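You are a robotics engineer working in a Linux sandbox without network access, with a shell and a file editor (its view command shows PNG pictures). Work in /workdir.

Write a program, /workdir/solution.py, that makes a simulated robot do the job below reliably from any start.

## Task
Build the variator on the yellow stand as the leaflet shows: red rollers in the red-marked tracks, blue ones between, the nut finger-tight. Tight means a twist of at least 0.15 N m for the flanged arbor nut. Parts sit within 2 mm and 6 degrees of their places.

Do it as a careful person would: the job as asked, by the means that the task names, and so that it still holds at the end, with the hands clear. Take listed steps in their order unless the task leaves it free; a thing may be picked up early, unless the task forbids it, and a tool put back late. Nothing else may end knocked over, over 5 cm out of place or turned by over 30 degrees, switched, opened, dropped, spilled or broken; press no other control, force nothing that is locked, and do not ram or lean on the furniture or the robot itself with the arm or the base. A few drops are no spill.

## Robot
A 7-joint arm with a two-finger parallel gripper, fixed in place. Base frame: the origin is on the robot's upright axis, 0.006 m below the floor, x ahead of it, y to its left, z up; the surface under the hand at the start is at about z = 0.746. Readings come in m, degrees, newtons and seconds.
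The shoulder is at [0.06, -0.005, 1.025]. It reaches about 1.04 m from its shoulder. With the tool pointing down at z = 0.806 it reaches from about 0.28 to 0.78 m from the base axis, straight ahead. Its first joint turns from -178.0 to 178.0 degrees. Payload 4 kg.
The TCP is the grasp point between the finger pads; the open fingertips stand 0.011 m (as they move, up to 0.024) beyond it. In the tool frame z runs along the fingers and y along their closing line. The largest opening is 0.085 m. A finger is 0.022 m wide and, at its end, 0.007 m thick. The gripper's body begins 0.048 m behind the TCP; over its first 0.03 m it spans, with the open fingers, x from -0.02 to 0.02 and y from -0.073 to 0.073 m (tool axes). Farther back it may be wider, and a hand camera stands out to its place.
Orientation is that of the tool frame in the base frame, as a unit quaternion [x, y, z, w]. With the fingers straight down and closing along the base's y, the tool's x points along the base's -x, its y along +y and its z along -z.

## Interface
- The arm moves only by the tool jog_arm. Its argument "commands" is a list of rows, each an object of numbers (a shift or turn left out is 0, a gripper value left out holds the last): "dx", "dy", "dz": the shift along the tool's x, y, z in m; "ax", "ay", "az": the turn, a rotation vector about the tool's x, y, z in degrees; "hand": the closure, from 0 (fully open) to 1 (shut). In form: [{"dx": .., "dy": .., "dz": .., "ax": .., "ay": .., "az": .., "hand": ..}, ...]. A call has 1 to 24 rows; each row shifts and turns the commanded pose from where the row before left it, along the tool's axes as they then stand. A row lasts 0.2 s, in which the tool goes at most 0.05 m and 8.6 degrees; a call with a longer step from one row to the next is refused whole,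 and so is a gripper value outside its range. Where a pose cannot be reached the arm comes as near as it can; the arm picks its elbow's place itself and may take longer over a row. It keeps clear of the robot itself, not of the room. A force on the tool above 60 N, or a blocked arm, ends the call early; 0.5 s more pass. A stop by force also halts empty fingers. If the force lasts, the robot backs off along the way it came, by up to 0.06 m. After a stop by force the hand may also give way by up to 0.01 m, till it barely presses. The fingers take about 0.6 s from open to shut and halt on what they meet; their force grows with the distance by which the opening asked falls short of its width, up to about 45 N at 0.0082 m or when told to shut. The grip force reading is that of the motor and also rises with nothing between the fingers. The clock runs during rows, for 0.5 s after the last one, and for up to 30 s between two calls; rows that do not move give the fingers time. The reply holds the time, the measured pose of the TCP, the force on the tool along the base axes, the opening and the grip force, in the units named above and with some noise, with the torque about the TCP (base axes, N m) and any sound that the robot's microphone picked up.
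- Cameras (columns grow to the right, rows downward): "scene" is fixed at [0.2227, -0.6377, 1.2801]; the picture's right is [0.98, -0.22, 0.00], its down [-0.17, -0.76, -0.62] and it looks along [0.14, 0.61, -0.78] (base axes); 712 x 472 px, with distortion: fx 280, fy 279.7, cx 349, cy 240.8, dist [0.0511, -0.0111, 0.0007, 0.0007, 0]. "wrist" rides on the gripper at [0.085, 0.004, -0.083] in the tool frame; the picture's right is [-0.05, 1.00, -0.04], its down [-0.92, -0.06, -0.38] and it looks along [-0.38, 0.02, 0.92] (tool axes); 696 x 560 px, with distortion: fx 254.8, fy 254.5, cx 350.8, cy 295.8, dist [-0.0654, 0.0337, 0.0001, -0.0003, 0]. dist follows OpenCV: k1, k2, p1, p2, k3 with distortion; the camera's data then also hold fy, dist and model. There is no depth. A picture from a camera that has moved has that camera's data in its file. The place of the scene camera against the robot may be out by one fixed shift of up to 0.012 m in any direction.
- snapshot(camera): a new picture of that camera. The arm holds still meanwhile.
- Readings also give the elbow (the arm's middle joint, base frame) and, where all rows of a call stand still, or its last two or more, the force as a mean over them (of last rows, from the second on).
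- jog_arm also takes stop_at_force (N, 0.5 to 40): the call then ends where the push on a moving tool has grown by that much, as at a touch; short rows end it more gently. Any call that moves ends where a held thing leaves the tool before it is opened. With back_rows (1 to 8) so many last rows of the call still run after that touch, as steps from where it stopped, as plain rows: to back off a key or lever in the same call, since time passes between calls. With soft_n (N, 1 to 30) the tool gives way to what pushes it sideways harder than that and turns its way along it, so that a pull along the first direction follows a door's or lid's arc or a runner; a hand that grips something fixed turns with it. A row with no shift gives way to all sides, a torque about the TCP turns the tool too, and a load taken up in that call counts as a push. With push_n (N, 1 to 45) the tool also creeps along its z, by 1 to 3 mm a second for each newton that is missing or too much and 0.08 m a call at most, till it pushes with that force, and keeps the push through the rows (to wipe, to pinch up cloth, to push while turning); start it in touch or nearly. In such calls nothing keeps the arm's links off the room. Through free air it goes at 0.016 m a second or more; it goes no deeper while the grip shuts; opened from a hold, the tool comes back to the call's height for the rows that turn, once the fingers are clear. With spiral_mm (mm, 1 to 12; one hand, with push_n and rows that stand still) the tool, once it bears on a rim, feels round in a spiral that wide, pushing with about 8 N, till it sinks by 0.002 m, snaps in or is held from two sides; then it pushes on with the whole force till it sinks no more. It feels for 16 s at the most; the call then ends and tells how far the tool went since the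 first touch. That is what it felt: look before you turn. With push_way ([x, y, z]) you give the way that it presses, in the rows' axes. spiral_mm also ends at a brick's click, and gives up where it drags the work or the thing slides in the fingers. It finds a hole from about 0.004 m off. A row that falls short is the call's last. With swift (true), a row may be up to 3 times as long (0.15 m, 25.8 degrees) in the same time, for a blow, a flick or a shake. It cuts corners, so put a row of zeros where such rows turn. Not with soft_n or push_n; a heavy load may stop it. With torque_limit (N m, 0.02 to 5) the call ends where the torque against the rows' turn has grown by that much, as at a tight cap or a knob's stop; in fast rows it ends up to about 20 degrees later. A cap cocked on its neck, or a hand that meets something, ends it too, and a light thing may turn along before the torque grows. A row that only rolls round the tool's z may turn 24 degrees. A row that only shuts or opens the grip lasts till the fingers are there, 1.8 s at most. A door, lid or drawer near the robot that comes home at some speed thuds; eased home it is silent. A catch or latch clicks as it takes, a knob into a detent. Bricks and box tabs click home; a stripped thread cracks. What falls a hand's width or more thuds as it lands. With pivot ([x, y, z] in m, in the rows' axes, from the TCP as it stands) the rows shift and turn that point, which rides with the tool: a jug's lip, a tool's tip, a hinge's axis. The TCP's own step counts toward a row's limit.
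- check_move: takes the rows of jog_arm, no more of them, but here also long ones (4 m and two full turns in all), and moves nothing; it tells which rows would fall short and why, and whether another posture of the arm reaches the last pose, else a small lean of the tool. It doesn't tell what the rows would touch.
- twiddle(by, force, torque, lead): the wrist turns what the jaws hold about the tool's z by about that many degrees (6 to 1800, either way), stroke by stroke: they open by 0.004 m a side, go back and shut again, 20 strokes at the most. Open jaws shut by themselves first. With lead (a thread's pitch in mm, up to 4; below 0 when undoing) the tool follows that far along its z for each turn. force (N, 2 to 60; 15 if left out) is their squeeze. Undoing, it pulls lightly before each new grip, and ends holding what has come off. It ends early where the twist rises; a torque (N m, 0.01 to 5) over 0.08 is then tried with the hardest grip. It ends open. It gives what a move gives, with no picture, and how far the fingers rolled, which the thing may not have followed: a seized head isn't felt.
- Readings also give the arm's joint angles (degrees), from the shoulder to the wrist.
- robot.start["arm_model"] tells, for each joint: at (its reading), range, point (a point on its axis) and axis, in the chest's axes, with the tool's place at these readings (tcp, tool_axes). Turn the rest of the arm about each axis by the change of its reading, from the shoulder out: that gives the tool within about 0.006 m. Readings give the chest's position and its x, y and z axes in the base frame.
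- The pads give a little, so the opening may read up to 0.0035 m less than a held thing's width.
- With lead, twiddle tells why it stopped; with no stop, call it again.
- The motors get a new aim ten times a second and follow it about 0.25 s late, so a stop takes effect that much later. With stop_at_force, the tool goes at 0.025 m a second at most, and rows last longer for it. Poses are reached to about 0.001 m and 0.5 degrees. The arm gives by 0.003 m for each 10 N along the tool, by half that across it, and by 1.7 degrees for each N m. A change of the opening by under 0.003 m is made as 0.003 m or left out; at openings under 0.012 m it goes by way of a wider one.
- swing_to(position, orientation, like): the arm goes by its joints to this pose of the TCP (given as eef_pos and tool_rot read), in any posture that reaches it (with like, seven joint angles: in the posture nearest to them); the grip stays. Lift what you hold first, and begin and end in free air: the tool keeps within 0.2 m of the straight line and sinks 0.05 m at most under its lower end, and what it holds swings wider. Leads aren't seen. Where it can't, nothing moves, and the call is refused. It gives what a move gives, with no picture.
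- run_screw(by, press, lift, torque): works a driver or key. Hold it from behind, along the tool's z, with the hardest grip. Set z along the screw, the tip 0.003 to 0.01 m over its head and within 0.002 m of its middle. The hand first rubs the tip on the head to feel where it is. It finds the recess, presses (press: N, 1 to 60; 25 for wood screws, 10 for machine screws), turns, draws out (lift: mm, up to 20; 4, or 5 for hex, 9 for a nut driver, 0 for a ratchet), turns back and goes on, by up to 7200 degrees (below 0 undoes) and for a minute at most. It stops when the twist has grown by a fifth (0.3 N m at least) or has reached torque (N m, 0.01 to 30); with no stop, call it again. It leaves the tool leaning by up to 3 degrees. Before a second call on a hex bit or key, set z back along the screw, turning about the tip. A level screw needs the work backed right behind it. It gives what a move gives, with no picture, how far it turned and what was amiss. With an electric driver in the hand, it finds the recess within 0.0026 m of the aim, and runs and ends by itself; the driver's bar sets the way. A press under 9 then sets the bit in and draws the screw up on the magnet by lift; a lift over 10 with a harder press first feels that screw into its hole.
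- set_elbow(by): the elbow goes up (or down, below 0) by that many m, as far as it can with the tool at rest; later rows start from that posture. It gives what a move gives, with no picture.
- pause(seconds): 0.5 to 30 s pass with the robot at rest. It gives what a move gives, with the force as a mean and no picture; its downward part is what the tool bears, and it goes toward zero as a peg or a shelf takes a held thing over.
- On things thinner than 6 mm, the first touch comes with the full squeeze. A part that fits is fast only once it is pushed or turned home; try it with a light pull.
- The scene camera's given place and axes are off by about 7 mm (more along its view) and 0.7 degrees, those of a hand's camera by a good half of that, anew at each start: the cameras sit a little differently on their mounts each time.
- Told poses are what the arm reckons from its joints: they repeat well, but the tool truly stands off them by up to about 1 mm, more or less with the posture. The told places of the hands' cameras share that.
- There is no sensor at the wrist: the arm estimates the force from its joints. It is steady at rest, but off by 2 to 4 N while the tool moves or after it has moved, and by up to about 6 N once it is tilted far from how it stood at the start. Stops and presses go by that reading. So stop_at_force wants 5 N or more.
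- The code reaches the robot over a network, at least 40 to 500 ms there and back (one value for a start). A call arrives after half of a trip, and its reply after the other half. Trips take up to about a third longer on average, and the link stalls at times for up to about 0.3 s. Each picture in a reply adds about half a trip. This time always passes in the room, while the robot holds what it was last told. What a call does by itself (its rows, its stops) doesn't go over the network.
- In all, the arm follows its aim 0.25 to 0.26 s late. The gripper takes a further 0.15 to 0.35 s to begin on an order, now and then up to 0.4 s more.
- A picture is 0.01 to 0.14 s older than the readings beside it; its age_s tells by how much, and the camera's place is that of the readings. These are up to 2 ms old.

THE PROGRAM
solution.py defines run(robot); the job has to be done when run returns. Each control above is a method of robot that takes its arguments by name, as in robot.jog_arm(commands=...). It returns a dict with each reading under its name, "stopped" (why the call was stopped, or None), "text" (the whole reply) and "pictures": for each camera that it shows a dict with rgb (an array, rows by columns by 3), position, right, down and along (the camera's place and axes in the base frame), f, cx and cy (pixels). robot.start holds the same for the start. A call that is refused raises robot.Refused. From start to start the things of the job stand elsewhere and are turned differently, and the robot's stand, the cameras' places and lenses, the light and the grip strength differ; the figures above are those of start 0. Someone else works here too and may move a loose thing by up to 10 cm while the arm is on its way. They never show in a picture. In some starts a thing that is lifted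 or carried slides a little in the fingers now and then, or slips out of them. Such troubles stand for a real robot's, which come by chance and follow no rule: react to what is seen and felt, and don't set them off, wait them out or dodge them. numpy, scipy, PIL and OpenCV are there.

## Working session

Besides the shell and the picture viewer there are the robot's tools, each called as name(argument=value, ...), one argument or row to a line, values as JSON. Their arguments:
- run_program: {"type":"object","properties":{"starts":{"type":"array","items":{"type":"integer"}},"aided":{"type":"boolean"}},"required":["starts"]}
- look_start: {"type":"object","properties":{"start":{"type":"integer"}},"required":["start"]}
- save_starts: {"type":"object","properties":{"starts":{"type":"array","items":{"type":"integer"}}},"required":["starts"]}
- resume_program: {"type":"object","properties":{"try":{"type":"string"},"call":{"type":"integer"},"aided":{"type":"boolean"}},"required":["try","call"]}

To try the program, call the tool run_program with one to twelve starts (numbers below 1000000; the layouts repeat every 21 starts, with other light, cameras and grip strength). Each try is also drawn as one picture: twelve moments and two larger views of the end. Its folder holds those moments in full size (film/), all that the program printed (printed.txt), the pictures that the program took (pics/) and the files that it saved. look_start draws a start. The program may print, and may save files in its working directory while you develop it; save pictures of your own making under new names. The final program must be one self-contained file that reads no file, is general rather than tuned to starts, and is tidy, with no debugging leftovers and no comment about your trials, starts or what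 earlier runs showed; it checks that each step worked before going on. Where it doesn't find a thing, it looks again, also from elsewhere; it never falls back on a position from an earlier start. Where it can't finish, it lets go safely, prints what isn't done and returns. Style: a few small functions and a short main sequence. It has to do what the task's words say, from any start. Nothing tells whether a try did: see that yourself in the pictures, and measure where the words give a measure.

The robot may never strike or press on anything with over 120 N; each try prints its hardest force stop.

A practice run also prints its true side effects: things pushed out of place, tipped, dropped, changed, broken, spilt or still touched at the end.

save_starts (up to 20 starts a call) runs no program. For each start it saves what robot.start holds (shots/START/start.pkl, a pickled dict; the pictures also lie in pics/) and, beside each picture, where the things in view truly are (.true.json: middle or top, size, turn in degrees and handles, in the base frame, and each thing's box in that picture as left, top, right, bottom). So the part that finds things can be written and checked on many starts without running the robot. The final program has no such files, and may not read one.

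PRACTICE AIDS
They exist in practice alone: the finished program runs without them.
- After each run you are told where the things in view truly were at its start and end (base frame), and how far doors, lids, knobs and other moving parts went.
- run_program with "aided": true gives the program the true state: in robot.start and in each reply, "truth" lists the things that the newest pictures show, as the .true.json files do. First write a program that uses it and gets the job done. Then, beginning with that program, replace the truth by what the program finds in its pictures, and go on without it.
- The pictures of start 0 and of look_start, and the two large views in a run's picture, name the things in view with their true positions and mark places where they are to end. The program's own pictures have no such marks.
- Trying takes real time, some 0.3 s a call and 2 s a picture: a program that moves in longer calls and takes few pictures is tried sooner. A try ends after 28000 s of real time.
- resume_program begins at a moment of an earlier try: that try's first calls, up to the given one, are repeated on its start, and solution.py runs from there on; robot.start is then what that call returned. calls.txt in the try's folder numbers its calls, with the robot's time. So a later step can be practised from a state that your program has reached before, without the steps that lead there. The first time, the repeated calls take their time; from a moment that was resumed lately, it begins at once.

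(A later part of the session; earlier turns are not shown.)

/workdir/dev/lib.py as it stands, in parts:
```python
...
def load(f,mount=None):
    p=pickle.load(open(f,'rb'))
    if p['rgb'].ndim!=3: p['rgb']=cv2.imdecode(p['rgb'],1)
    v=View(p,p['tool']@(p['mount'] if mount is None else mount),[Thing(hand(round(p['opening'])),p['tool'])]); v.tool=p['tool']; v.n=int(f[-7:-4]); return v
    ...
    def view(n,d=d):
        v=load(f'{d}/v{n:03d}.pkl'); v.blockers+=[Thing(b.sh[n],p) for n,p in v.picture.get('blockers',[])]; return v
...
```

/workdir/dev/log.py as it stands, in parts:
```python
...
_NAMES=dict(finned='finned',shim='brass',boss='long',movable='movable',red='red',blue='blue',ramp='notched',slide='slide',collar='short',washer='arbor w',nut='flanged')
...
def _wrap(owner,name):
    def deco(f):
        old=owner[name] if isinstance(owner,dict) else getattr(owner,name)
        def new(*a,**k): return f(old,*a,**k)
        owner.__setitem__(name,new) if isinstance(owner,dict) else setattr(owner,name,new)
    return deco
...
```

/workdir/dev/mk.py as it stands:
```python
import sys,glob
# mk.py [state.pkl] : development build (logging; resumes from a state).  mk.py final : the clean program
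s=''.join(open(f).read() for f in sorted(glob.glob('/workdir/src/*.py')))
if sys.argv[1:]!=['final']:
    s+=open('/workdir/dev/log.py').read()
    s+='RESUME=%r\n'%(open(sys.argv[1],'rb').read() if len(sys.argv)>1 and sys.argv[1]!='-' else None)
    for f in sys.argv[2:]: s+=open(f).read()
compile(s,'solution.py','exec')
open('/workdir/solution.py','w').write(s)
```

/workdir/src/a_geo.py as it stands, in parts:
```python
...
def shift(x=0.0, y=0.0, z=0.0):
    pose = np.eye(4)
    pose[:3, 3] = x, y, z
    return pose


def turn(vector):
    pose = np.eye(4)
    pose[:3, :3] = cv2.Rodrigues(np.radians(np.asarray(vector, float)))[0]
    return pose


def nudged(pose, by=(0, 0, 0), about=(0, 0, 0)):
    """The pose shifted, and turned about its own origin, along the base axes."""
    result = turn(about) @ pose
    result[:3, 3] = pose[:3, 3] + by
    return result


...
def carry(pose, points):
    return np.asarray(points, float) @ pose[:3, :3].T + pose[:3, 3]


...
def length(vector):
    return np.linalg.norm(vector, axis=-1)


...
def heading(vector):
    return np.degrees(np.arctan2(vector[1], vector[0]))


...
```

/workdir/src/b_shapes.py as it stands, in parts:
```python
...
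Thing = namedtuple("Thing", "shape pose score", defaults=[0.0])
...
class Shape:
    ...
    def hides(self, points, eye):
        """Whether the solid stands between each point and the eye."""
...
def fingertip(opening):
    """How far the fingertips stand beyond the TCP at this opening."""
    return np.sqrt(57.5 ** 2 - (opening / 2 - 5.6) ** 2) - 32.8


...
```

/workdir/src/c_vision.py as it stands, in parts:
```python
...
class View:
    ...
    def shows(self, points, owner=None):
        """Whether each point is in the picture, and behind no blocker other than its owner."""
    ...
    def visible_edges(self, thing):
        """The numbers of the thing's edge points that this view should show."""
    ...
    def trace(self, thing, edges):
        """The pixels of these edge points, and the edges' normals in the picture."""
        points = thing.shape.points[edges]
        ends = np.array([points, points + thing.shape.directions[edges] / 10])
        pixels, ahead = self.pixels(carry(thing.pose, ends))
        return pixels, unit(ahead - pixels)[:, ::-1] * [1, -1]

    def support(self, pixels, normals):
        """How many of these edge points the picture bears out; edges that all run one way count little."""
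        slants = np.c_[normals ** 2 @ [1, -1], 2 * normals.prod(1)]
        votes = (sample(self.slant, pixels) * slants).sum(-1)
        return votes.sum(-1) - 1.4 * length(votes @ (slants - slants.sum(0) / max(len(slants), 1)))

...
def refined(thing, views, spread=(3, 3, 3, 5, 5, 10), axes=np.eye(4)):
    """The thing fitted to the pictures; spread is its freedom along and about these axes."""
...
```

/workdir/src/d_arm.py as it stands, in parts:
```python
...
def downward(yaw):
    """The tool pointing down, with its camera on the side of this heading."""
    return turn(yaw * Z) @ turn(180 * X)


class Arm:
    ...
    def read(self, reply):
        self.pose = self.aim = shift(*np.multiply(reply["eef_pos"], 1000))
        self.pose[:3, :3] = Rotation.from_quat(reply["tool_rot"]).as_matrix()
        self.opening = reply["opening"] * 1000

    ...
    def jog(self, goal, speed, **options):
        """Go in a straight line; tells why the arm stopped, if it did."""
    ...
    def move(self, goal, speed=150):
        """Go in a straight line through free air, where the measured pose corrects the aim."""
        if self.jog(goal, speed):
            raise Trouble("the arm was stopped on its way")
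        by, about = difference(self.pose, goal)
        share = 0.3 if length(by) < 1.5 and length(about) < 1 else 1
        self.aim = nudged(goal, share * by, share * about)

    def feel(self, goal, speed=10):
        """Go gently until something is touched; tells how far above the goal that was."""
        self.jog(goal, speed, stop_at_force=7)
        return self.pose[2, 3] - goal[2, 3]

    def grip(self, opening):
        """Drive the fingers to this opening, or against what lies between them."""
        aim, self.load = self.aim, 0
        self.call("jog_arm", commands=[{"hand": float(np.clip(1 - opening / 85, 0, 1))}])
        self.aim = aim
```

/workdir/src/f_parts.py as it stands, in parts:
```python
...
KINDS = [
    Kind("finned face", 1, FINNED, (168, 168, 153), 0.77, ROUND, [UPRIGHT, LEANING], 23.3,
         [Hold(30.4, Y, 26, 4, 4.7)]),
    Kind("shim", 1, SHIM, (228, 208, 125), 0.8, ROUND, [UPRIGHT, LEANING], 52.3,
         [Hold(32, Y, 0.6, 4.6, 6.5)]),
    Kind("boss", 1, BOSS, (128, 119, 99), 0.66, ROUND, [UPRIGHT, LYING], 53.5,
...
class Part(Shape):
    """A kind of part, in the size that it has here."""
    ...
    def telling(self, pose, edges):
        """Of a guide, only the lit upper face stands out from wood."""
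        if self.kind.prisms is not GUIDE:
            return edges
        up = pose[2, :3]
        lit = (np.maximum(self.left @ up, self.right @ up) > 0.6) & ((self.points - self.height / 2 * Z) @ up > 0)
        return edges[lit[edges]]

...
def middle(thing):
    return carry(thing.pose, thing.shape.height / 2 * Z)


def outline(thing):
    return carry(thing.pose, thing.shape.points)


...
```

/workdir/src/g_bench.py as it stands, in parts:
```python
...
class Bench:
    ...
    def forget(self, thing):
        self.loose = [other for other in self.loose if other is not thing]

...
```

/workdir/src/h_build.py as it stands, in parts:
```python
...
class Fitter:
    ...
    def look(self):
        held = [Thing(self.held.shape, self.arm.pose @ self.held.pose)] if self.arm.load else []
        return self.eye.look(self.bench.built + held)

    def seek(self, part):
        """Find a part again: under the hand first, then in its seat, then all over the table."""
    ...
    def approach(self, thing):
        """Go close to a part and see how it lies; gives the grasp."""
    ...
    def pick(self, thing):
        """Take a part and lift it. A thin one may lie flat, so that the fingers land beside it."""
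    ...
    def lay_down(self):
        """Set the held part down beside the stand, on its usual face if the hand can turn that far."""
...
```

View /workdir/tmp/a.png

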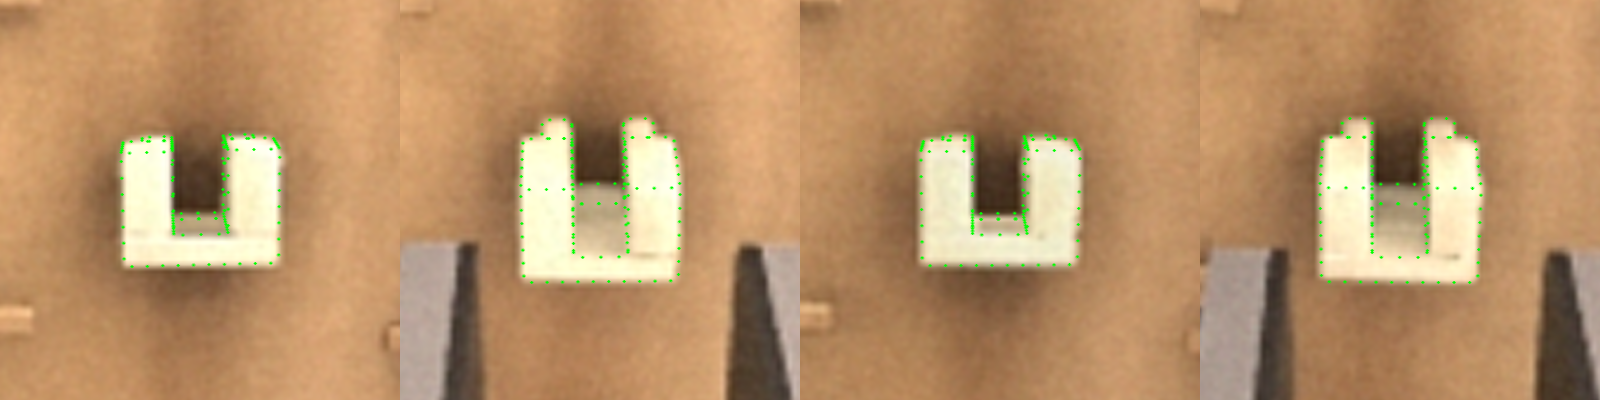

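```bash
cd /workdir && cat tmp/g.py; echo ------; cat tmp/mem.py; echo -----; cat tmp/scores.py; ls runs/*/cal.pkl | tr '\n' ' '; python3 - <<'E'
import pickle
p=pickle.load(open('/workdir/runs/024_start9/v481.pkl','rb')); print([t for t in p['truth'] if 'guide' in t['name']])
E
```

```text
exec(open('dev/lib.py').read())
cv2.setNumThreads(1)
for d in sys.argv[1:]:
    b=offline_bench(d); part=b.sh['slide guide']; TR=pickle.load(open('dev/truth.pkl','rb'))[int(d.split('start')[1])%21]
    T=[np.array(t['centre'])*1000 for t in TR if t['name'].startswith('slide')]
    o=[]
    for step in (40,24):
        t0=time.process_time(); R=list(candidates(part,b.views,b.spots(b.foot,560),part.aspects(UPRIGHT,step),25)); 
        o.append(f'{time.process_time()-t0:.0f}s '+' '.join(f'#{i}:{r.score:.2f}>{pinpoint(r,b.views,[UPRIGHT]).score:.2f}' for i,r in enumerate(R) if min(length((middle(r)-t)[:2]) for t in T)<8)+' false %.2f'%max(pinpoint(r,b.views,[UPRIGHT]).score for r in R[:12] if min(length((middle(r)-t)[:2]) for t in T)>16))
    print(d[-7:],' | '.join(o).replace('0.','.'),flush=True)
------
exec(open('dev/lib.py').read())
cv2.setNumThreads(1)
import resource
for d in sys.argv[1:]:
    b=offline_bench(d); t0=time.process_time(); L=pickle.load(open(d+'/state027.pkl','rb'))['leaflet']
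    for part in sorted(b.parts,key=lambda p:-p.radius-p.height): b.look_for(part,b.views,b.foot,560)
    print(d,difference(L,b.leaflet),' '.join(f'{t.shape.kind.name[:4]} {t.score:.2f}' for t in b.loose),len(b.loose),[middle(t).round() for t in b.loose if 'guide' in t.shape.kind.name],resource.getrusage(0).ru_maxrss//1024,round(time.process_time()-t0),flush=True)
-----
exec(open('dev/lib.py').read())
cv2.setNumThreads(1)
import re
R={}
def note(k,n,x): R.setdefault(k,{}).setdefault(n,[]).append(x)
for d in sys.argv[1:]:
    b=offline_bench(d,27); note('stand','far',likeness(b.built[0],b.views)); note('stand','first',likeness(b.built[0],b.views[:4]))
    for t in b.loose: note(t.shape.kind.name,'far',likeness(t,nearest(b.views,middle(t))))
    ns=sorted(int(f[-7:-4]) for f in glob.glob(d+'/v*.pkl')); L=[l.split() for l in open(d+'/log.txt')]
    def state(n):
        s=pickle.load(open(f'{d}/state{n:03d}.pkl','rb')); b.__dict__.update(s); b.built,b.loose=([Thing(b.sh[n],p,1) for n,p in L] for L in (b.built,b.loose))
    for w in L:
        if len(w)<2 or (w[1]=='ATTEMPT' and not glob.glob(f'{d}/state{int(w[0][1:-1]):03d}.pkl')): continue
        n=int(w[0][1:-1]); last=lambda k:[b.view(m) for m in [m for m in ns if m<=n][-k:]]
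        if w[1]=='ATTEMPT': name=' '.join(w[2:]); state(n); part=b.sh[name]; n0=n
        if w[1]=='grasp' and n==n0:
            c=np.array(re.findall(r'\[([^\]]+)\]',' '.join(w))[1].split(),float)+b.foot*Z; t=min(b.loose,key=lambda t:length(middle(t)-c))
        if w[1]=='grasp' and n>n0: note(name,'near',pinpoint(t,last(2),part.kind.rests[:2]).score)
        if w[1]=='NO' and w[2]=='approach': note(name,'gone',pinpoint(t,last(1),part.kind.rests).score)
        if w[1]=='register': V=last(2); note(name,'empty',max(refined(Thing(part,s),V,(2,2,.3,.1,.1,3)).score for s in b.seats(part)))
        if w[1]=='confirm': V=last(3); note(name,'seated',max(best_spin(Thing(part,s),V,range(0,60 if name=='nut' else 1,5),(2,2,.3,.1,.1,3)).score for s in b.seats(part)))
pickle.dump(R,open('tmp/sc_'+sys.argv[1][-1]+'.pkl','wb'))
runs/010_start0/cal.pkl runs/016_start43/cal.pkl runs/016_start44/cal.pkl runs/016_start45/cal.pkl runs/016_start47/cal.pkl runs/016_start50/cal.pkl runs/016_start51/cal.pkl runs/016_start52/cal.pkl runs/016_start53/cal.pkl runs/018_start0/cal.pkl runs/019_start0/cal.pkl runs/019_start2/cal.pkl runs/019_start3/cal.pkl runs/019_start8/cal.pkl runs/022_start1/cal.pkl runs/022_start10/cal.pkl runs/022_start11/cal.pkl runs/022_start2/cal.pkl runs/022_start3/cal.pkl runs/022_start4/cal.pkl runs/022_start5/cal.pkl runs/022_start6/cal.pkl runs/022_start7/cal.pkl runs/022_start9/cal.pkl runs/023_start1/cal.pkl runs/023_start3/cal.pkl runs/023_start4/cal.pkl runs/023_start6/cal.pkl runs/023_start7/cal.pkl runs/024_start10/cal.pkl runs/024_start4/cal.pkl runs/024_start6/cal.pkl runs/024_start7/cal.pkl runs/024_start9/cal.pkl [{'name': 'slide guide', 'centre': [0.467, -0.513, 0.755], 'size': [0.011, 0.016, 0.014], 'yaw': -123.0, 'tilt': 0, 'foot_top_z': [0.748, 0.762]},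 {'name': 'slide guide', 'centre': [0.406, -0.513, 0.755], 'size': [0.011, 0.016, 0.014], 'yaw': -80.0, 'tilt': 0, 'foot_top_z': [0.748, 0.762]}, {'name': 'slide guide', 'centre': [0.344, -0.381, 0.755], 'size': [0.011, 0.016, 0.014], 'yaw': 47.0, 'tilt': 0, 'foot_top_z': [0.748, 0.762]}]
```

```bash
cd /workdir && cat > tmp/g2.py <<'E'
exec(open('dev/lib.py').read())
cv2.setNumThreads(1)
R={}
def sc(view,thing,edges):
    return view.support(*view.trace(thing,edges))/(len(edges)+5)
for d in sorted(glob.glob('runs/019_start[03]')+glob.glob('runs/02[34]_*')):
    c=pickle.load(open(d+'/cal.pkl','rb')); part=Part(KINDS[7],c[3]); foot=c[2][:3,3]
    for f in sorted(glob.glob(d+'/v*.pkl')):
        p=pickle.load(open(f,'rb'))
        T=[t for t in p['truth'] if 'guide' in t['name'] and t['tilt']==0]
        if not T: continue
        v=load(f,c[1])
        for t in T:
            m=np.array(t['centre'])*1000; dist=length(m-v.pose[:3,3])
            th=Thing(part,shift(*m)@turn(t['yaw']*Z)@shift(z=-part.height/2))
            if v.shows(outline(th)).mean()<.4 or dist>400: continue
            h=m[2]-foot[2]; cat=('hand' if length(m-v.tool[:3,3])<30 else 'seated' if h>60 else 'loose')+('_near' if dist<200 else '_far')
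            if len(R.get((cat,d),[]))>=14: continue
            th=refined(th,[v],(1,1,.3,.01,.01,1)); e=v.visible_edges(th)
            rays=carry(inv(th.pose),v.pose[:3,3])-part.points
            sil=((rays*part.left).sum(1)>0)!=((rays*part.right).sum(1)>0)
            # true outline: nothing of the solid behind
            out=sil[e]&~part.hides(part.points[e],part.points[e]-rays[e]*1)
            R.setdefault((cat,d),[]).append((sc(v,th,e),sc(v,th,part.telling(th.pose,e)),sc(v,th,e[sil[e]]),sc(v,th,e[out])))
for k in sorted(R):
    a=np.array(R[k]); print(k[0],k[1][5:],len(a),'med',np.median(a,0),'q15',np.quantile(a,.15,0))
E
time python3 tmp/g2.py
```

```text
hand_near 019_start0 4 med [0.3  0.14 0.31 0.37] q15 [0.23 0.02 0.29 0.32]
hand_near 023_start1 6 med [0.28 0.2  0.3  0.32] q15 [ 0.14 -0.02  0.25  0.22]
hand_near 023_start3 6 med [0.18 0.29 0.19 0.3 ] q15 [-0.    0.02  0.08  0.24]
hand_near 023_start4 2 med [ 0.11  0.08 -0.    0.2 ] q15 [ 0.09  0.08 -0.05  0.19]
hand_near 024_start7 4 med [0.13 0.27 0.18 0.37] q15 [0.06 0.15 0.11 0.31]
hand_near 024_start9 2 med [0.2  0.3  0.29 0.49] q15 [0.2  0.27 0.28 0.49]
loose_far 019_start0 14 med [0.31 0.55 0.39 0.45] q15 [0.2  0.44 0.19 0.28]
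loose_far 019_start3 14 med [0.4  0.59 0.42 0.41] q15 [0.17 0.51 0.12 0.27]
loose_far 023_start1 14 med [0.3  0.57 0.44 0.47] q15 [0.25 0.41 0.23 0.22]
loose_far 023_start3 14 med [0.41 0.58 0.43 0.4 ] q15 [0.16 0.49 0.12 0.27]
loose_far 023_start4 14 med [0.29 0.53 0.37 0.37] q15 [0.17 0.42 0.17 0.27]
loose_far 023_start6 14 med [0.37 0.61 0.42 0.54] q15 [0.2  0.44 0.23 0.3 ]
loose_far 023_start7 14 med [0.39 0.55 0.48 0.51] q15 [0.26 0.38 0.32 0.35]
loose_far 024_start10 14 med [0.41 0.59 0.51 0.5 ] q15 [0.31 0.39 0.4  0.41]
loose_far 024_start4 14 med [0.3  0.53 0.38 0.39] q15 [0.21 0.4  0.15 0.23]
loose_far 024_start6 14 med [0.38 0.6  0.43 0.54] q15 [0.2  0.5  0.21 0.34]
loose_far 024_start7 14 med [0.38 0.49 0.51 0.52] q15 [0.28 0.42 0.34 0.36]
loose_far 024_start9 14 med [0.37 0.61 0.36 0.44] q15 [0.22 0.42 0.28 0.33]
loose_near 019_start0 14 med [0.46 0.75 0.48 0.52] q15 [0.38 0.56 0.42 0.4 ]
loose_near 023_start1 14 med [0.47 0.57 0.58 0.66] q15 [0.35 0.43 0.25 0.21]
loose_near 023_start3 14 med [0.52 0.73 0.58 0.67] q15 [0.22 0.63 0.38 0.43]
loose_near 023_start4 14 med [0.43 0.69 0.43 0.38] q15 [0.22 0.61 0.22 0.3 ]
loose_near 023_start6 14 med [0.52 0.7  0.61 0.71] q15 [0.37 0.5  0.48 0.59]
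loose_near 023_start7 14 med [0.35 0.67 0.38 0.46] q15 [0.24 0.57 0.2  0.34]
loose_near 024_start10 1 med [0.55 0.71 0.59 0.61] q15 [0.55 0.71 0.59 0.61]
loose_near 024_start4 14 med [0.45 0.7  0.52 0.59] q15 [0.33 0.56 0.31 0.32]
loose_near 024_start6 10 med [0.49 0.76 0.53 0.62] q15 [0.37 0.42 0.43 0.48]
loose_near 024_start7 14 med [0.46 0.72 0.44 0.49] q15 [0.31 0.6  0.28 0.37]
loose_near 024_start9 14 med [0.39 0.36 0.58 0.75] q15 [0.29 0.26 0.47 0.64]
seated_far 019_start0 9 med [0.29 0.61 0.34 0.36] q15 [0.24 0.54 0.25 0.27]
seated_far 023_start3 5 med [0.43 0.62 0.54 0.5 ] q15 [0.35 0.55 0.44 0.4 ]
seated_far 023_start4 4 med [0.38 0.58 0.47 0.48] q15 [0.3  0.52 0.32 0.37]
seated_far 024_start7 12 med [0.37 0.6  0.44 0.46] q15 [0.26 0.48 0.39 0.38]
seated_far 024_start9 14 med [0.47 0.57 0.55 0.58] q15 [0.33 0.47 0.39 0.48]
seated_near 019_start0 14 med [0.35 0.66 0.4  0.39] q15 [0.32 0.57 0.3  0.34]
seated_near 023_start1 14 med [0.35 0.63 0.45 0.44] q15 [0.26 0.49 0.33 0.37]
seated_near 023_start3 14 med [0.42 0.7  0.5  0.52] q15 [0.34 0.67 0.4  0.42]
seated_near 023_start4 3 med [0.36 0.66 0.45 0.54] q15 [0.31 0.65 0.38 0.38]
seated_near 024_start7 14 med [0.43 0.64 0.5  0.52] q15 [0.3  0.5  0.44 0.46]
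seated_near 024_start9 4 med [0.42 0.69 0.51 0.61] q15 [0.39 0.64 0.48 0.55]
real	1m5.664s
user	1m2.083s
sys	0m1.974s
```

```bash
cd /workdir && n=$(grep -n "ATTEMPT washer" runs/024_start7/log.txt | head -1 | cut -d: -f1); tail -n +$n runs/024_start7/log.txt | grep -v swing_to | sed 's/q347.*\] t/t/; s/ M \[[^]]*\]//' | tr -s ' ' | awk '/grasp washer.*truth/{c=8} c>0{print; c--}' | cut -c1-150 | head -70
```

```text
[812] grasp washer 0.88 [ 75.5 -670.2 17.4] r670 t0 truth[ 0.9 -0.4 -0.3] t0 | tilt -0 yaw 2 w 26.0 0s
[813] jog_arm 1 [ 74.8 -670.1 804.3] F [0.2, 1.6, 1.0] w 32.9 0.0 t 1272.2 
[814] jog_arm 7 {'stop_at_force': 7} [ 75.3 -670.2 785.1] F [0.7, 1.8, 2.0] w 32.9 0.1 t 1274.2 
[815] jog_arm 1 [ 75.3 -670.3 785.5] F [0.8, 1.7, 2.0] w 25.6 27.5 t 1275.3 
[816] jog_arm 3 [ 75.1 -670.3 816. ] F [0.4, 1.2, -1.6] w 25.6 27.5 t 1276.5 
[816] TROUBLE FAULT park
[816] ATTEMPT washer
[816] LAY_DOWN
[823] grasp washer 0.00 [ 283.5 -438.4 4.7] r492 t0 truth[232. 208.2 -13.7] t0 | tilt -0 yaw -27 w 26.0 0s
[824] jog_arm 5 [ 283.6 -438.4 948.5] F [-0.6, 0.6, -0.1] w 32.4 0.0 t 1291.8 
[826] jog_arm 1 [ 283.6 -378.7 948.2] F [-0.5, -0.5, 1.5] w 32.4 0.2 t 1293.8 
[827] jog_arm 5 [ 282.4 -378.4 827.7] F [-0.2, 1.7, 2.0] w 32.4 0.0 t 1295.5 
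[829] jog_arm 3 [ 282.9 -438.3 817. ] F [-1.0, 1.7, -0.1] w 32.4 0.1 t 1297.0 
[830] jog_arm 5 {'stop_at_force': 7} [ 283.3 -438.5 794.8] F [-0.4, 2.5, 1.9] w 32.4 0.0 t 1298.6 
[831] grasp washer 0.99 [ 283.3 -438.7 1.2] r492 t0 truth[ 0.3 -0.7 -0.6] t0 | tilt 0 yaw -27 w 26.0 0s
[832] jog_arm 1 [ 283.3 -438.9 787.1] F [-0.8, 1.7, 2.1] w 32.4 0.0 t 1300.0 
[833] jog_arm 7 {'stop_at_force': 7} [ 283.3 -438.7 772.2] F [-0.7, 3.4, 8.4] w 32.4 0.3 t 1302.0 
[834] jog_arm 1 [ 283.4 -438.7 772.2] F [-1.1, 4.2, 11.8] w 32.9 0.8 t 1302.8 
[835] jog_arm 1 [ 282.9 -439.4 772.6] F [-0.6, 4.1, 11.1] w 25.2 25.7 t 1304.3 
[836] jog_arm 3 [ 282.9 -438.7 797.2] F [0.7, 2.2, 0.4] w 25.2 25.9 t 1305.5 
[837] jog_arm 6 [ 283.7 -438.2 948.7] F [-0.8, 0.7, -1.1] w 25.2 25.3 t 1307.2 
[840] jog_arm 5 [ 345.2 -546.1 896.6] F [1.2, 1.6, 0.2] w 25.2 25.9 t 1311.0 
```

```bash
cd /workdir && for r in 019_start0 023_start1 023_start3 024_start7 024_start9 023_start4; do dev/lg $r | awk '/ATTEMPT/{p=$3" "$4} /insert/{printf "%s %s; ", substr(p,1,5), substr($0,index($0,"insert")+7)}'; echo; done; grep -h -B3 "not where it was seen" runs/02[234]*/log.txt | grep -c . ; for f in runs/019_* runs/02[234]*; do echo -n "$(basename $f): "; grep -v '^\[[0-9]*\]     ' $f/log.txt | awk '/ATTEMPT/{p=$3} /not where it was seen|NO approach/{printf "%s ", p}' | cut -c1-100; echo; done | grep .
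```

```text
finne [1.1]; shim  [-0.5]; boss  [-0.1]; movab [-0.3]; red r [-0.6]; red r [-0.9]; red r [-0.6]; blue  [-2.3]; blue  [-0.6]; blue  [-1.8]; ramp  [-0.2]; slide [-2.2]; slide [-1.0]; slide [-1.1]; colla [-0.3]; washe [-0.1]; nut  [0.1]; 
finne [-1.9]; shim  [49.6, 49.6, 49.3, 49.5, 49.5, 49.1, 49.4, 49.1, 49.2, 49.0, 49.0, 48.9, 49.4, 1.1]; boss  [30.8, 28.0, 25.7, 22.7, -0.8]; movab [-0.0]; red r [-0.7]; red r [-1.8]; red r [-2.2]; blue  [-1.2]; blue  [-1.6]; blue  [-1.3]; ramp  [-0.7]; slide [-1.9]; slide [-2.3]; slide [-2.7]; colla [-0.1]; washe [10.8, 11.4, 11.6, 12.5, -0.3]; nut  [1.7]; 
finne [-3.0]; shim  [-1.3]; boss  [31.2, 32.9, 34.7, 35.0, -0.4]; movab [0.0]; red r [-1.4]; red r [-1.4]; red r [-0.7]; blue  [-0.2]; blue  [-1.9]; blue  [-0.7]; ramp  [-0.7]; slide [-0.6]; slide [8.2, -2.0]; slide [-1.6]; colla [0.5]; washe [0.4]; nut  [-0.5]; 
finne [0.8]; boss  [-2.2]; movab [-1.8]; red r [-1.7]; blue  [-1.5]; blue  [-0.4]; blue  [-2.1]; ramp  [-1.1]; slide [-0.7]; slide [-1.1]; slide [-2.5]; colla [-2.0]; washe [0.6]; nut  [0.7]; 
finne [-3.1]; boss  [-2.6]; movab [-1.2]; red r [-2.1]; red r [-2.2]; red r [-1.6]; blue  [-1.4]; blue  [-1.1]; blue  [-1.9]; ramp  [-0.8]; slide [-2.8]; 
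finne [10.3, 6.6, -0.6]; shim  [-2.9]; boss  [0.1]; movab [-0.4]; red r [-1.4]; red r [-1.3]; red r [-2.4]; blue  [-2.2]; blue  [-2.0]; blue  [-2.3]; ramp  [-0.5]; slide [-2.8]; 
44
019_start0: blue 
019_start2: 
019_start3: finned 
019_start8: red red red 
022_start1: 
022_start10: 
022_start11: 
022_start2: 
022_start3: 
022_start4: 
022_start5: 
022_start6: 
022_start7: 
022_start9: 
023_start1: blue 
023_start3: red 
023_start4: red slide slide slide slide slide slide 
023_start6: red red red 
023_start7: slide slide 
024_start10: 
024_start4: slide 
024_start6: 
024_start7: shim 
024_start9: boss slide slide slide slide slide slide 
```

```bash
cd /workdir && for r in 024_start4 024_start9; do n=$(grep -n "ATTEMPT washer" runs/$r/log.txt | head -1 | cut -d: -f1); tail -n +$n runs/$r/log.txt | grep -v swing_to | sed 's/q347.*\] t/t/; s/ M \[[^]]*\]//' | tr -s ' ' | awk '/grasp washer [01]\.[1-9].*truth|grasp washer 1.0.*truth/{c=7} c>0{print; c--}' | cut -c1-130 | head -38; done; n=$(grep -n "ATTEMPT shim" runs/024_start6/log.txt | head -1 | cut -d: -f1); tail -n +$n runs/024_start6/log.txt | grep -v swing_to | sed 's/q347.*\] t/t/; s/ M \[[^]]*\]//' | tr -s ' ' | awk '/grasp shim [01]\.[1-9].*truth|grasp shim 1.0.*truth/{c=7} c>0{print; c--}' | cut -c1-130 | sed -n 8,30p
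```

```text
[508] grasp washer 1.02 [ 96.1 -596.4 18.8] r597 t0 truth[ 0.6 0.1 -0.4] t0 | tilt -0 yaw 1 w 27.6 0s
[509] jog_arm 1 [ 97. -596.5 789.5] F [-3.4, 0.0, 1.9] w 34.4 0.1 t 866.4 
[510] jog_arm 7 {'stop_at_force': 7} [ 96.9 -596.9 771.3] F [-2.7, -1.6, 3.1] w 34.4 0.1 t 868.4 
[511] jog_arm 1 [ 96.9 -596.8 771.3] F [-2.6, -1.4, 3.1] w 27.7 24.5 t 869.5 
[512] jog_arm 3 [ 96.6 -597.2 801.8] F [-0.9, -0.8, 1.3] w 27.7 24.0 t 870.7 
[512] TROUBLE FAULT park
[512] ATTEMPT washer
[527] grasp washer 1.04 [ 447.5 -538.5 1.4] r663 t0 truth[ 1.5 0.6 -1.8] t0 | tilt -0 yaw -35 w 27.6 0s
[528] jog_arm 1 [ 447.8 -538.6 771.6] F [-4.2, 1.4, 2.2] w 34.4 0.0 t 892.2 
[529] jog_arm 7 {'stop_at_force': 7} [ 447.7 -538.9 757.9] F [-3.7, 0.5, 3.0] w 34.4 0.0 t 894.5 STOP
[530] jog_arm 1 [ 447.6 -538.8 757.8] F [-4.0, -0.2, 4.9] w 34.4 0.2 t 895.5 
[531] jog_arm 1 [ 449. -538.9 760.7] F [-2.6, 2.0, 7.1] w 17.6 0.0 t 896.8 
[532] jog_arm 1 [ 448.9 -538.6 760.6] F [-3.2, 1.3, 1.1] w 34.4 0.1 t 898.2 
[532] TROUBLE the fingers missed it
[547] grasp washer 0.98 [ 443.2 -539.1 2.1] r661 t0 truth[ 0.9 0.3 -1.1] t0 | tilt 0 yaw -35 w 27.6 0s
[548] jog_arm 1 [ 443.3 -538.4 772.1] F [-2.1, -1.2, 2.5] w 34.4 0.1 t 920.9 
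[549] jog_arm 7 {'stop_at_force': 7} [ 443.5 -539.3 757.9] F [-2.8, 0.8, 4.9] w 34.7 0.2 t 922.9 
[550] jog_arm 1 [ 443.9 -539.4 757.5] F [-2.1, 1.7, 7.3] w 34.7 1.0 t 923.6 
[551] jog_arm 1 [ 444.6 -541.2 760.6] F [-0.3, 1.4, 9.2] w 17.6 0.2 t 925.5 
[552] jog_arm 1 [ 444.4 -541. 760.7] F [-0.2, 0.6, -0.2] w 34.4 0.1 t 927.1 
[552] TROUBLE the fingers missed it
[567] grasp washer 1.01 [ 452.8 -543.2 3. ] r670 t0 truth[ 0.9 0.6 -0.2] t0 | tilt 0 yaw -46 w 27.6 0s
[568] jog_arm 1 [ 452.6 -542.9 772.7] F [-1.8, 1.6, 0.6] w 34.4 0.0 t 950.5 
[569] jog_arm 7 {'stop_at_force': 7} [ 453.4 -543.4 757.9] F [-1.6, 1.0, 3.2] w 34.7 1.2 t 952.6 
[570] jog_arm 1 [ 453.4 -543.4 757.8] F [-2.1, 1.5, 4.9] w 34.7 0.2 t 953.4 
[571] jog_arm 1 [ 454.6 -544.1 760.7] F [-1.6, 1.4, 9.3] w 18.5 0.5 t 955.2 
[572] jog_arm 1 [ 454.2 -543.9 760.7] F [-2.2, 0.7, 0.9] w 34.7 0.1 t 956.7 
[572] TROUBLE the fingers missed it
[587] grasp washer 0.97 [ 449.1 -542.9 3.1] r668 t0 truth[ 0.1 0.1 -0.1] t0 | tilt 0 yaw -40 w 27.6 0s
[588] jog_arm 1 [ 448.4 -542.4 772.9] F [-0.4, -0.1, 1.7] w 34.4 0.0 t 981.3 
[589] jog_arm 7 {'stop_at_force': 7} [ 449.1 -542.9 758. ] F [-1.8, -1.1, 4.3] w 34.4 0.1 t 983.2 
[590] jog_arm 1 [ 449.5 -543.2 757.8] F [-1.2, -0.5, 6.7] w 34.7 0.5 t 984.0 
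[591] jog_arm 1 [ 450.1 -544.6 760.7] F [-2.1, 0.1, 9.9] w 17.9 0.6 t 985.1 
[592] jog_arm 1 [ 450. -544.3 760.6] F [-1.8, -0.4, 0.9] w 34.7 0.0 t 986.7 
[592] TROUBLE the fingers missed it
[82] grasp shim 1.10 [ 316.1 -398.3 1.3] r474 t0 truth[-0.3 -0.1 0.7] t0 | tilt 0 yaw -2 w 31.5 0s
[83] jog_arm 1 [ 315.7 -398.1 781.1] F [0.8, -1.1, -0.2] w 38.4 0.1 t 168.4 
[84] jog_arm 7 {'stop_at_force': 7} [ 316.1 -397.5 765.3] F [0.9, -1.8, 0.9] w 38.4 0.1 t 170.9 STOP
[85] jog_arm 1 [ 315.9 -398.1 765.1] F [0.1, 0.0, 5.5] w 38.4 0.1 t 171.7 
[86] jog_arm 1 [ 316.6 -399.6 768.1] F [1.2, -0.8, 7.8] w 20.8 1.8 t 173.5 
[87] jog_arm 1 [ 316.4 -399.4 768.1] F [0.9, -1.0, 0.3] w 38.0 0.0 t 175.2 
[87] TROUBLE the fingers missed it
[102] grasp shim 1.09 [ 316.8 -398.3 1. ] r474 t0 truth[-0.2 -0.3 0.4] t0 | tilt 0 yaw -2 w 31.5 0s
[103] jog_arm 1 [ 316. -398.3 780.4] F [1.4, -0.9, 1.0] w 38.4 0.0 t 196.0 
[104] jog_arm 7 {'stop_at_force': 7} [ 316.2 -398.5 765.2] F [1.0, 0.2, 1.4] w 38.4 0.0 t 198.4 STOP
[105] jog_arm 1 [ 316.2 -398.6 765.2] F [-0.1, 1.7, 6.3] w 38.4 0.3 t 199.2 
[106] jog_arm 1 [ 317.3 -399.3 768.1] F [1.3, 0.7, 7.9] w 21.6 0.0 t 201.3 
[107] jog_arm 1 [ 317.3 -399.4 768.2] F [0.9, 0.0, 0.3] w 38.8 0.1 t 203.2 
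[107] TROUBLE the fingers missed it
[122] grasp shim 1.09 [ 315.9 -398.8 0.8] r474 t0 truth[-0.6 -0.5 0.2] t0 | tilt 0 yaw 2 w 31.5 0s
[123] jog_arm 1 [ 316.1 -398.4 780.9] F [0.1, -0.3, 0.9] w 38.4 0.0 t 224.3 
[124] jog_arm 7 {'stop_at_force': 7} [ 315.7 -398.7 765.4] F [-0.6, -0.5, 6.2] w 38.4 0.5 t 226.3 
[125] jog_arm 1 [ 315.8 -398.6 765.3] F [-1.1, 0.5, 9.8] w 38.8 1.2 t 227.2 
[126] jog_arm 1 [ 316.9 -400.6 768. ] F [-0.7, 0.5, 14.5] w 21.6 3.4 t 228.6 
[127] jog_arm 1 [ 316.6 -400.3 768.1] F [0.3, -0.5, -0.4] w 38.4 0.0 t 230.3 
[127] TROUBLE the fingers missed it
[142] grasp shim 1.09 [ 316. -399. 1.1] r474 t0 truth[-0.9 -0.5 0.5] t0 | tilt 0 yaw -1 w 31.5 0s
[143] jog_arm 1 [ 316.2 -399.6 780.8] F [-0.4, -1.4, 0.7] w 38.8 0.1 t 251.5 tail: invalid number of lines: ‘+’
```

```bash
cd /workdir && cat > dev/x_flat.py <<'E'

@_wrap(Bench,'look_for')
def _(old,self,part,*a):
    if part.kind.name in ('shim','washer','finned face','movable face','ramp plate'): old(self,part,*a)
@_wrap(Fitter,'install')
def _(old,self,part):
    if part.kind.name not in ('shim','washer'): return
    arm,bench=self.arm,self.bench
    mine=lambda:[t for t in bench.loose if t.shape is part][0]
    self.pick(mine()); self.lay_down(); thing=mine(); bench.forget(thing)
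    for press,sq,tilt in ((5,10,0),(5,2,0),(9,2,0),(0,2,0),(3,4,12),(5,1,0),(3,4,0),(9,10,0)):
        try:
            g=self.approach(thing); thing=g.thing
            tool=g.tool@shift(z=fingertip(g.width)-4.5)@turn(tilt*Y)@shift(9*(tilt>0),0,4.5-fingertip(g.width))
            arm.grip(g.width+3.5)
            arm.move(nudged(tool,18*Z)); short=arm.feel(tool,14)
            if press: arm.jog(nudged(arm.aim,-press*Z),10)
            F=arm.robot.last['contact_force'][2]; z=arm.pose[2,3]
            arm.grip(g.width-sq); w=arm.opening; F2=arm.robot.last['contact_force'][2]; ff=arm.robot.last['finger_force']; dz=arm.pose[2,3]-z
            arm.jog(nudged(arm.aim,30*Z),40); w2=arm.opening; f2=arm.robot.last['finger_force']; self.look()
            t=[t for t in arm.robot.seen if t['name'].startswith(_NAMES[part.kind.name])]
            print(part.kind.name,f'press {press} sq {sq} tilt {tilt}: width {g.width:.1f} short {short:.1f} F {F} -> {F2} dz {dz:.1f} w {w:.1f} {ff} -> {w2:.1f} {f2}',t and (round(t[0]['centre'][2]*1000-bench.foot[2]),t[0]['tilt']))
            arm.move(nudged(tool,10*Z)); arm.feel(tool); arm.grip(g.width+7); arm.move(nudged(arm.aim,30*Z))
        except Trouble as e:
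            print('trouble',e); self.seek(part); thing=mine(); bench.forget(thing)
    bench.loose.append(thing)
E
python3 dev/mk.py - dev/x_flat.py
```

```text
(no output)
```

run_program(
  starts=[4,6],
  aided=true,
)

```text
start 4: the program ran to its end; ended at 507 s after 363 calls; force stops 0; side effects: none; picture: runs/025_start4/film.png
truly, at the start (base frame, m): finned drive face middle [0.733, -0.237, 0.757], turned 67.0 degrees; brass shim middle [0.196, -0.505, 0.752], turned -135.0 degrees; long sliding boss middle [0.498, -0.245, 0.762], turned 149.0 degrees; movable drive face middle [0.55, -0.362, 0.762], turned 151.0 degrees; red weight roller middle [0.19, -0.652, 0.751], turned 144.0 degrees; blue weight roller middle [0.261, -0.602, 0.751], turned 161.0 degrees; red weight roller middle [0.211, -0.612, 0.751], turned -114.0 degrees; blue weight roller middle [0.279, -0.666, 0.751], turned 133.0 degrees; red weight roller middle [0.232, -0.681, 0.751], turned 52.0 degrees; blue weight roller middle [0.291, -0.623, 0.751], turned -68.0 degrees; notched ramp plate middle [0.579, -0.108, 0.758], turned -129.0 degrees; slide guide middle [0.251, -0.76, 0.74], turned 173.0 degrees; slide guide middle [0.111, -0.554, 0.749], turned -23.0 degrees; slide guide middle [0.124, -0.567, 0.749], turned -143.0 degrees; short spacer collar middle [0.361, -0.586, 0.739], turned -34.0 degrees; arbor washer middle [0.096, -0.597, 0.752], turned 51.0 degrees
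truly, at the end (base frame, m): finned drive face middle [0.733, -0.237, 0.757], turned 67.0 degrees; brass shim middle [0.503, -0.459, 0.734], turned -147.0 degrees; long sliding boss middle [0.498, -0.245, 0.762], turned 149.0 degrees; movable drive face middle [0.55, -0.362, 0.762], turned 151.0 degrees; red weight roller middle [0.19, -0.651, 0.751], turned 144.0 degrees; blue weight roller middle [0.261, -0.602, 0.751], turned 161.0 degrees; red weight roller middle [0.211, -0.612, 0.751], turned -114.0 degrees; blue weight roller middle [0.279, -0.666, 0.751], turned 132.0 degrees; red weight roller middle [0.232, -0.681, 0.751], turned 52.0 degrees; blue weight roller middle [0.291, -0.623, 0.751], turned -68.0 degrees; notched ramp plate middle [0.579, -0.108, 0.758], turned -129.0 degrees; slide guide middle [0.111, -0.554, 0.749], turned -23.0 degrees; slide guide middle [0.124, -0.567, 0.749], turned -143.0 degrees; short spacer collar middle [0.361, -0.586, 0.739], turned -34.0 degrees; arbor washer middle [0.456, -0.541, 0.734], turned 46.0 degrees; flanged arbor nut middle [0.157, -0.66, 0.749], turned -114.0 degrees
trouble it is not where it was seen
shim press 5 sq 2 tilt 0: width 31.6 short 3.4 F 12.8 -> 13.9 dz 1.6 w 28.8 3.8 -> 30.5 0.0 (1, 0)
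shim press 9 sq 2 tilt 0: width 31.6 short 3.4 F 14.5 -> 14.5 dz 2.2 w 26.0 3.8 -> 30.0 0.0 (1, 0)
shim press 0 sq 2 tilt 0: width 31.6 short 3.3 F 9.2 -> 8.8 dz 1.1 w 30.5 1.0 -> 29.7 0.0 (1, 0)
shim press 3 sq 4 tilt 12: width 31.6 short 3.7 F 10.4 -> 9.8 dz 0.7 w 30.5 15.7 -> 30.5 15.7 (24, 1)
shim press 5 sq 1 tilt 0: width 31.6 short 3.2 F 14.3 -> 13.7 dz 0.7 w 30.8 4.3 -> 30.8 3.8 (22, 0)
shim press 3 sq 4 tilt 0: width 31.6 short 3.4 F 5.5 -> 7.7 dz 1.1 w 29.7 13.5 -> 26.9 0.3 (1, 0)
shim press 9 sq 10 tilt 0: width 31.6 short 3.3 F 17.4 -> 18.8 dz 0.4 w 30.0 25.4 -> 19.3 0.0 (1, 0)
washer press 5 sq 10 tilt 0: width 27.6 short 3.4 F 13.0 -> 1.3 dz 3.0 w 15.1 0.4 -> 18.5 0.0 (1, 0)
washer press 5 sq 2 tilt 0: width 27.6 short 3.1 F 13.5 -> 12.5 dz 0.7 w 27.2 25.8 -> 27.2 25.8 (23, 0)
washer press 9 sq 2 tilt 0: width 27.6 short 2.9 F 19.1 -> 18.6 dz 2.7 w 22.4 2.2 -> 25.2 0.1 (1, 0)
washer press 0 sq 2 tilt 0: width 27.6 short 3.6 F 6.1 -> 7.0 dz 0.4 w 27.2 25.4 -> 27.2 26.0 (27, 0)
washer press 3 sq 4 tilt 12: width 27.6 short 3.6 F 10.5 -> 10.6 dz 0.7 w 27.2 15.6 -> 27.2 15.1 (25, 0)
washer press 5 sq 1 tilt 0: width 27.6 short 3.3 F 11.4 -> 12.2 dz 0.4 w 27.2 3.2 -> 27.2 3.6 (23, 0)
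washer press 3 sq 4 tilt 0: width 27.6 short 2.6 F 8.9 -> 9.2 dz 0.4 w 27.2 17.7 -> 27.2 17.7 (26, 0)
washer press 9 sq 10 tilt 0: width 27.6 short 2.8 F 15.9 -> 17.4 dz 1.5 w 27.2 22.7 -> 27.2 21.8 (19, 0)
The variator is built and its nut is tight.

start 6: the program ran to its end; ended at 519 s after 363 calls; force stops 0; side effects: none; picture: runs/025_start6/film.png
truly, at the start (base frame, m): finned drive face middle [0.695, -0.235, 0.766], turned 87.0 degrees; brass shim middle [0.202, -0.533, 0.761], turned -129.0 degrees; long sliding boss middle [0.427, -0.203, 0.771], turned -169.0 degrees; movable drive face middle [0.456, -0.316, 0.771], turned -4.0 degrees; red weight roller middle [0.352, -0.647, 0.76], turned -105.0 degrees; blue weight roller middle [0.28, -0.597, 0.76], turned 51.0 degrees; red weight roller middle [0.132, -0.579, 0.76], turned -108.0 degrees; blue weight roller middle [0.294, -0.668, 0.76], turned -133.0 degrees; red weight roller middle [0.311, -0.763, 0.749], turned 140.0 degrees; blue weight roller middle [0.235, -0.684, 0.76], turned -128.0 degrees; notched ramp plate middle [0.539, -0.145, 0.768], turned -9.0 degrees; slide guide middle [0.254, -0.662, 0.758], turned 33.0 degrees; slide guide middle [0.175, -0.578, 0.758], turned 55.0 degrees; slide guide middle [0.189, -0.503, 0.758], turned 13.0 degrees; short spacer collar middle [0.243, -0.735, 0.757], turned -101.0 degrees; flanged arbor nut middle [0.172, -0.621, 0.758], turned -108.0 degrees
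truly, at the end (base frame, m): finned drive face middle [0.695, -0.235, 0.766], turned 87.0 degrees; brass shim middle [0.229, -0.426, 0.743], turned -113.0 degrees; long sliding boss middle [0.427, -0.203, 0.771], turned -169.0 degrees; movable drive face middle [0.456, -0.316, 0.771], turned -4.0 degrees; red weight roller middle [0.352, -0.647, 0.76], turned -105.0 degrees; blue weight roller middle [0.28, -0.597, 0.76], turned 51.0 degrees; red weight roller middle [0.132, -0.579, 0.76], turned -109.0 degrees; blue weight roller middle [0.294, -0.668, 0.76], turned -133.0 degrees; blue weight roller middle [0.235, -0.684, 0.76], turned -128.0 degrees; notched ramp plate middle [0.539, -0.145, 0.768], turned -9.0 degrees; slide guide middle [0.254, -0.662, 0.758], turned 33.0 degrees; slide guide middle [0.175, -0.578, 0.758], turned 55.0 degrees; slide guide middle [0.189, -0.503, 0.758], turned 12.0 degrees; short spacer collar middle [0.243, -0.735, 0.757], turned -101.0 degrees; arbor washer middle [0.317, -0.401, 0.743], turned 79.0 degrees; flanged arbor nut middle [0.172, -0.621, 0.758], turned -108.0 degrees
shim press 5 sq 10 tilt 0: width 31.5 short 3.2 F 16.4 -> 20.6 dz 2.4 w 19.6 5.1 -> 21.6 0.1 (1, 0)
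shim press 5 sq 2 tilt 0: width 31.5 short 3.5 F 9.7 -> 12.9 dz 2.1 w 26.8 2.4 -> 30.0 0.0 (1, 0)
shim press 9 sq 2 tilt 0: width 31.5 short 3.4 F 18.4 -> 21.1 dz 1.7 w 27.6 4.6 -> 30.0 0.1 (1, 0)
shim press 0 sq 2 tilt 0: width 31.5 short 3.3 F 1.1 -> 3.0 dz 1.3 w 30.0 0.0 -> 30.0 0.0 (1, 0)
shim press 3 sq 4 tilt 12: width 31.5 short 3.6 F 6.4 -> 8.2 dz 0.5 w 30.8 14.9 -> 30.8 14.7 (27, 0)
shim press 5 sq 1 tilt 0: width 31.5 short 3.0 F 11.3 -> 14.0 dz 2.6 w 22.4 4.0 -> 30.4 0.1 (1, 0)
trouble it is not where it was seen
shim press 9 sq 10 tilt 0: width 31.5 short 4.0 F 19.3 -> 22.0 dz 2.2 w 20.0 5.1 -> 22.0 0.4 (1, 0)
washer press 5 sq 10 tilt 0: width 27.6 short 3.9 F 10.7 -> 1.4 dz 2.8 w 17.2 0.2 -> 17.2 0.0 (1, 0)
washer press 5 sq 2 tilt 0: width 27.6 short 3.4 F 15.9 -> 21.4 dz 2.2 w 21.6 2.7 -> 23.2 0.1 (1, 0)
washer press 9 sq 2 tilt 0: width 27.6 short 3.5 F 19.3 -> 22.6 dz 2.3 w 23.2 4.1 -> 26.0 0.1 (1, 0)
washer press 0 sq 2 tilt 0: width 27.6 short 3.2 F 2.0 -> 4.2 dz 1.7 w 26.0 0.7 -> 26.0 0.1 (1, 0)
washer press 3 sq 4 tilt 12: width 27.6 short 4.0 F 6.9 -> 11.1 dz 2.5 w 22.0 1.6 -> 23.2 0.1 (1, 0)
washer press 5 sq 1 tilt 0: width 27.6 short 3.5 F 11.2 -> 12.9 dz 1.5 w 27.6 2.1 -> 26.4 0.1 (1, 0)
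washer press 3 sq 4 tilt 0: width 27.6 short 3.7 F 6.9 -> 9.9 dz 2.6 w 20.0 1.9 -> 23.6 0.1 (1, 0)
washer press 9 sq 10 tilt 0: width 27.6 short 2.7 F 19.1 -> 1.9 dz 4.5 w 12.8 0.0 -> 18.4 0.1 (1, 0)
The variator is built and its nut is tight.
```

```bash
cd /workdir && python3 - <<'E'
s=open('dev/x_flat.py').read()
s=s.replace("((5,10,0),(5,2,0),(9,2,0),(0,2,0),(3,4,12),(5,1,0),(3,4,0),(9,10,0))","((3,4,12),(3,4,20),(3,4,30),(1.5,10,20),(0,4,20),(3,3,-20),(6,4,20),(3,4,7),(3,10,30))")
s=s.replace("tool=g.tool@shift(z=fingertip(g.width)-4.5)@turn(tilt*Y)@shift(9*(tilt>0),0,4.5-fingertip(g.width))","tool=shift(*middle(thing)-4*Z)@downward(heading(g.tool[:,0]))@turn(tilt*Y)@shift(10*np.sign(tilt),0,-fingertip(g.width))")
s=s.replace("arm.move(nudged(tool,18*Z));","arm.move(nudged(tool,25*Z)); arm.move(nudged(tool,18*Z));")
s=s.replace("    for press,sq","    self.seek(part); thing=mine(); bench.forget(thing)\n    for press,sq")
open('dev/x_flat.py','w').write(s)
E
python3 dev/mk.py - dev/x_flat.py
```

```text
(no output)
```

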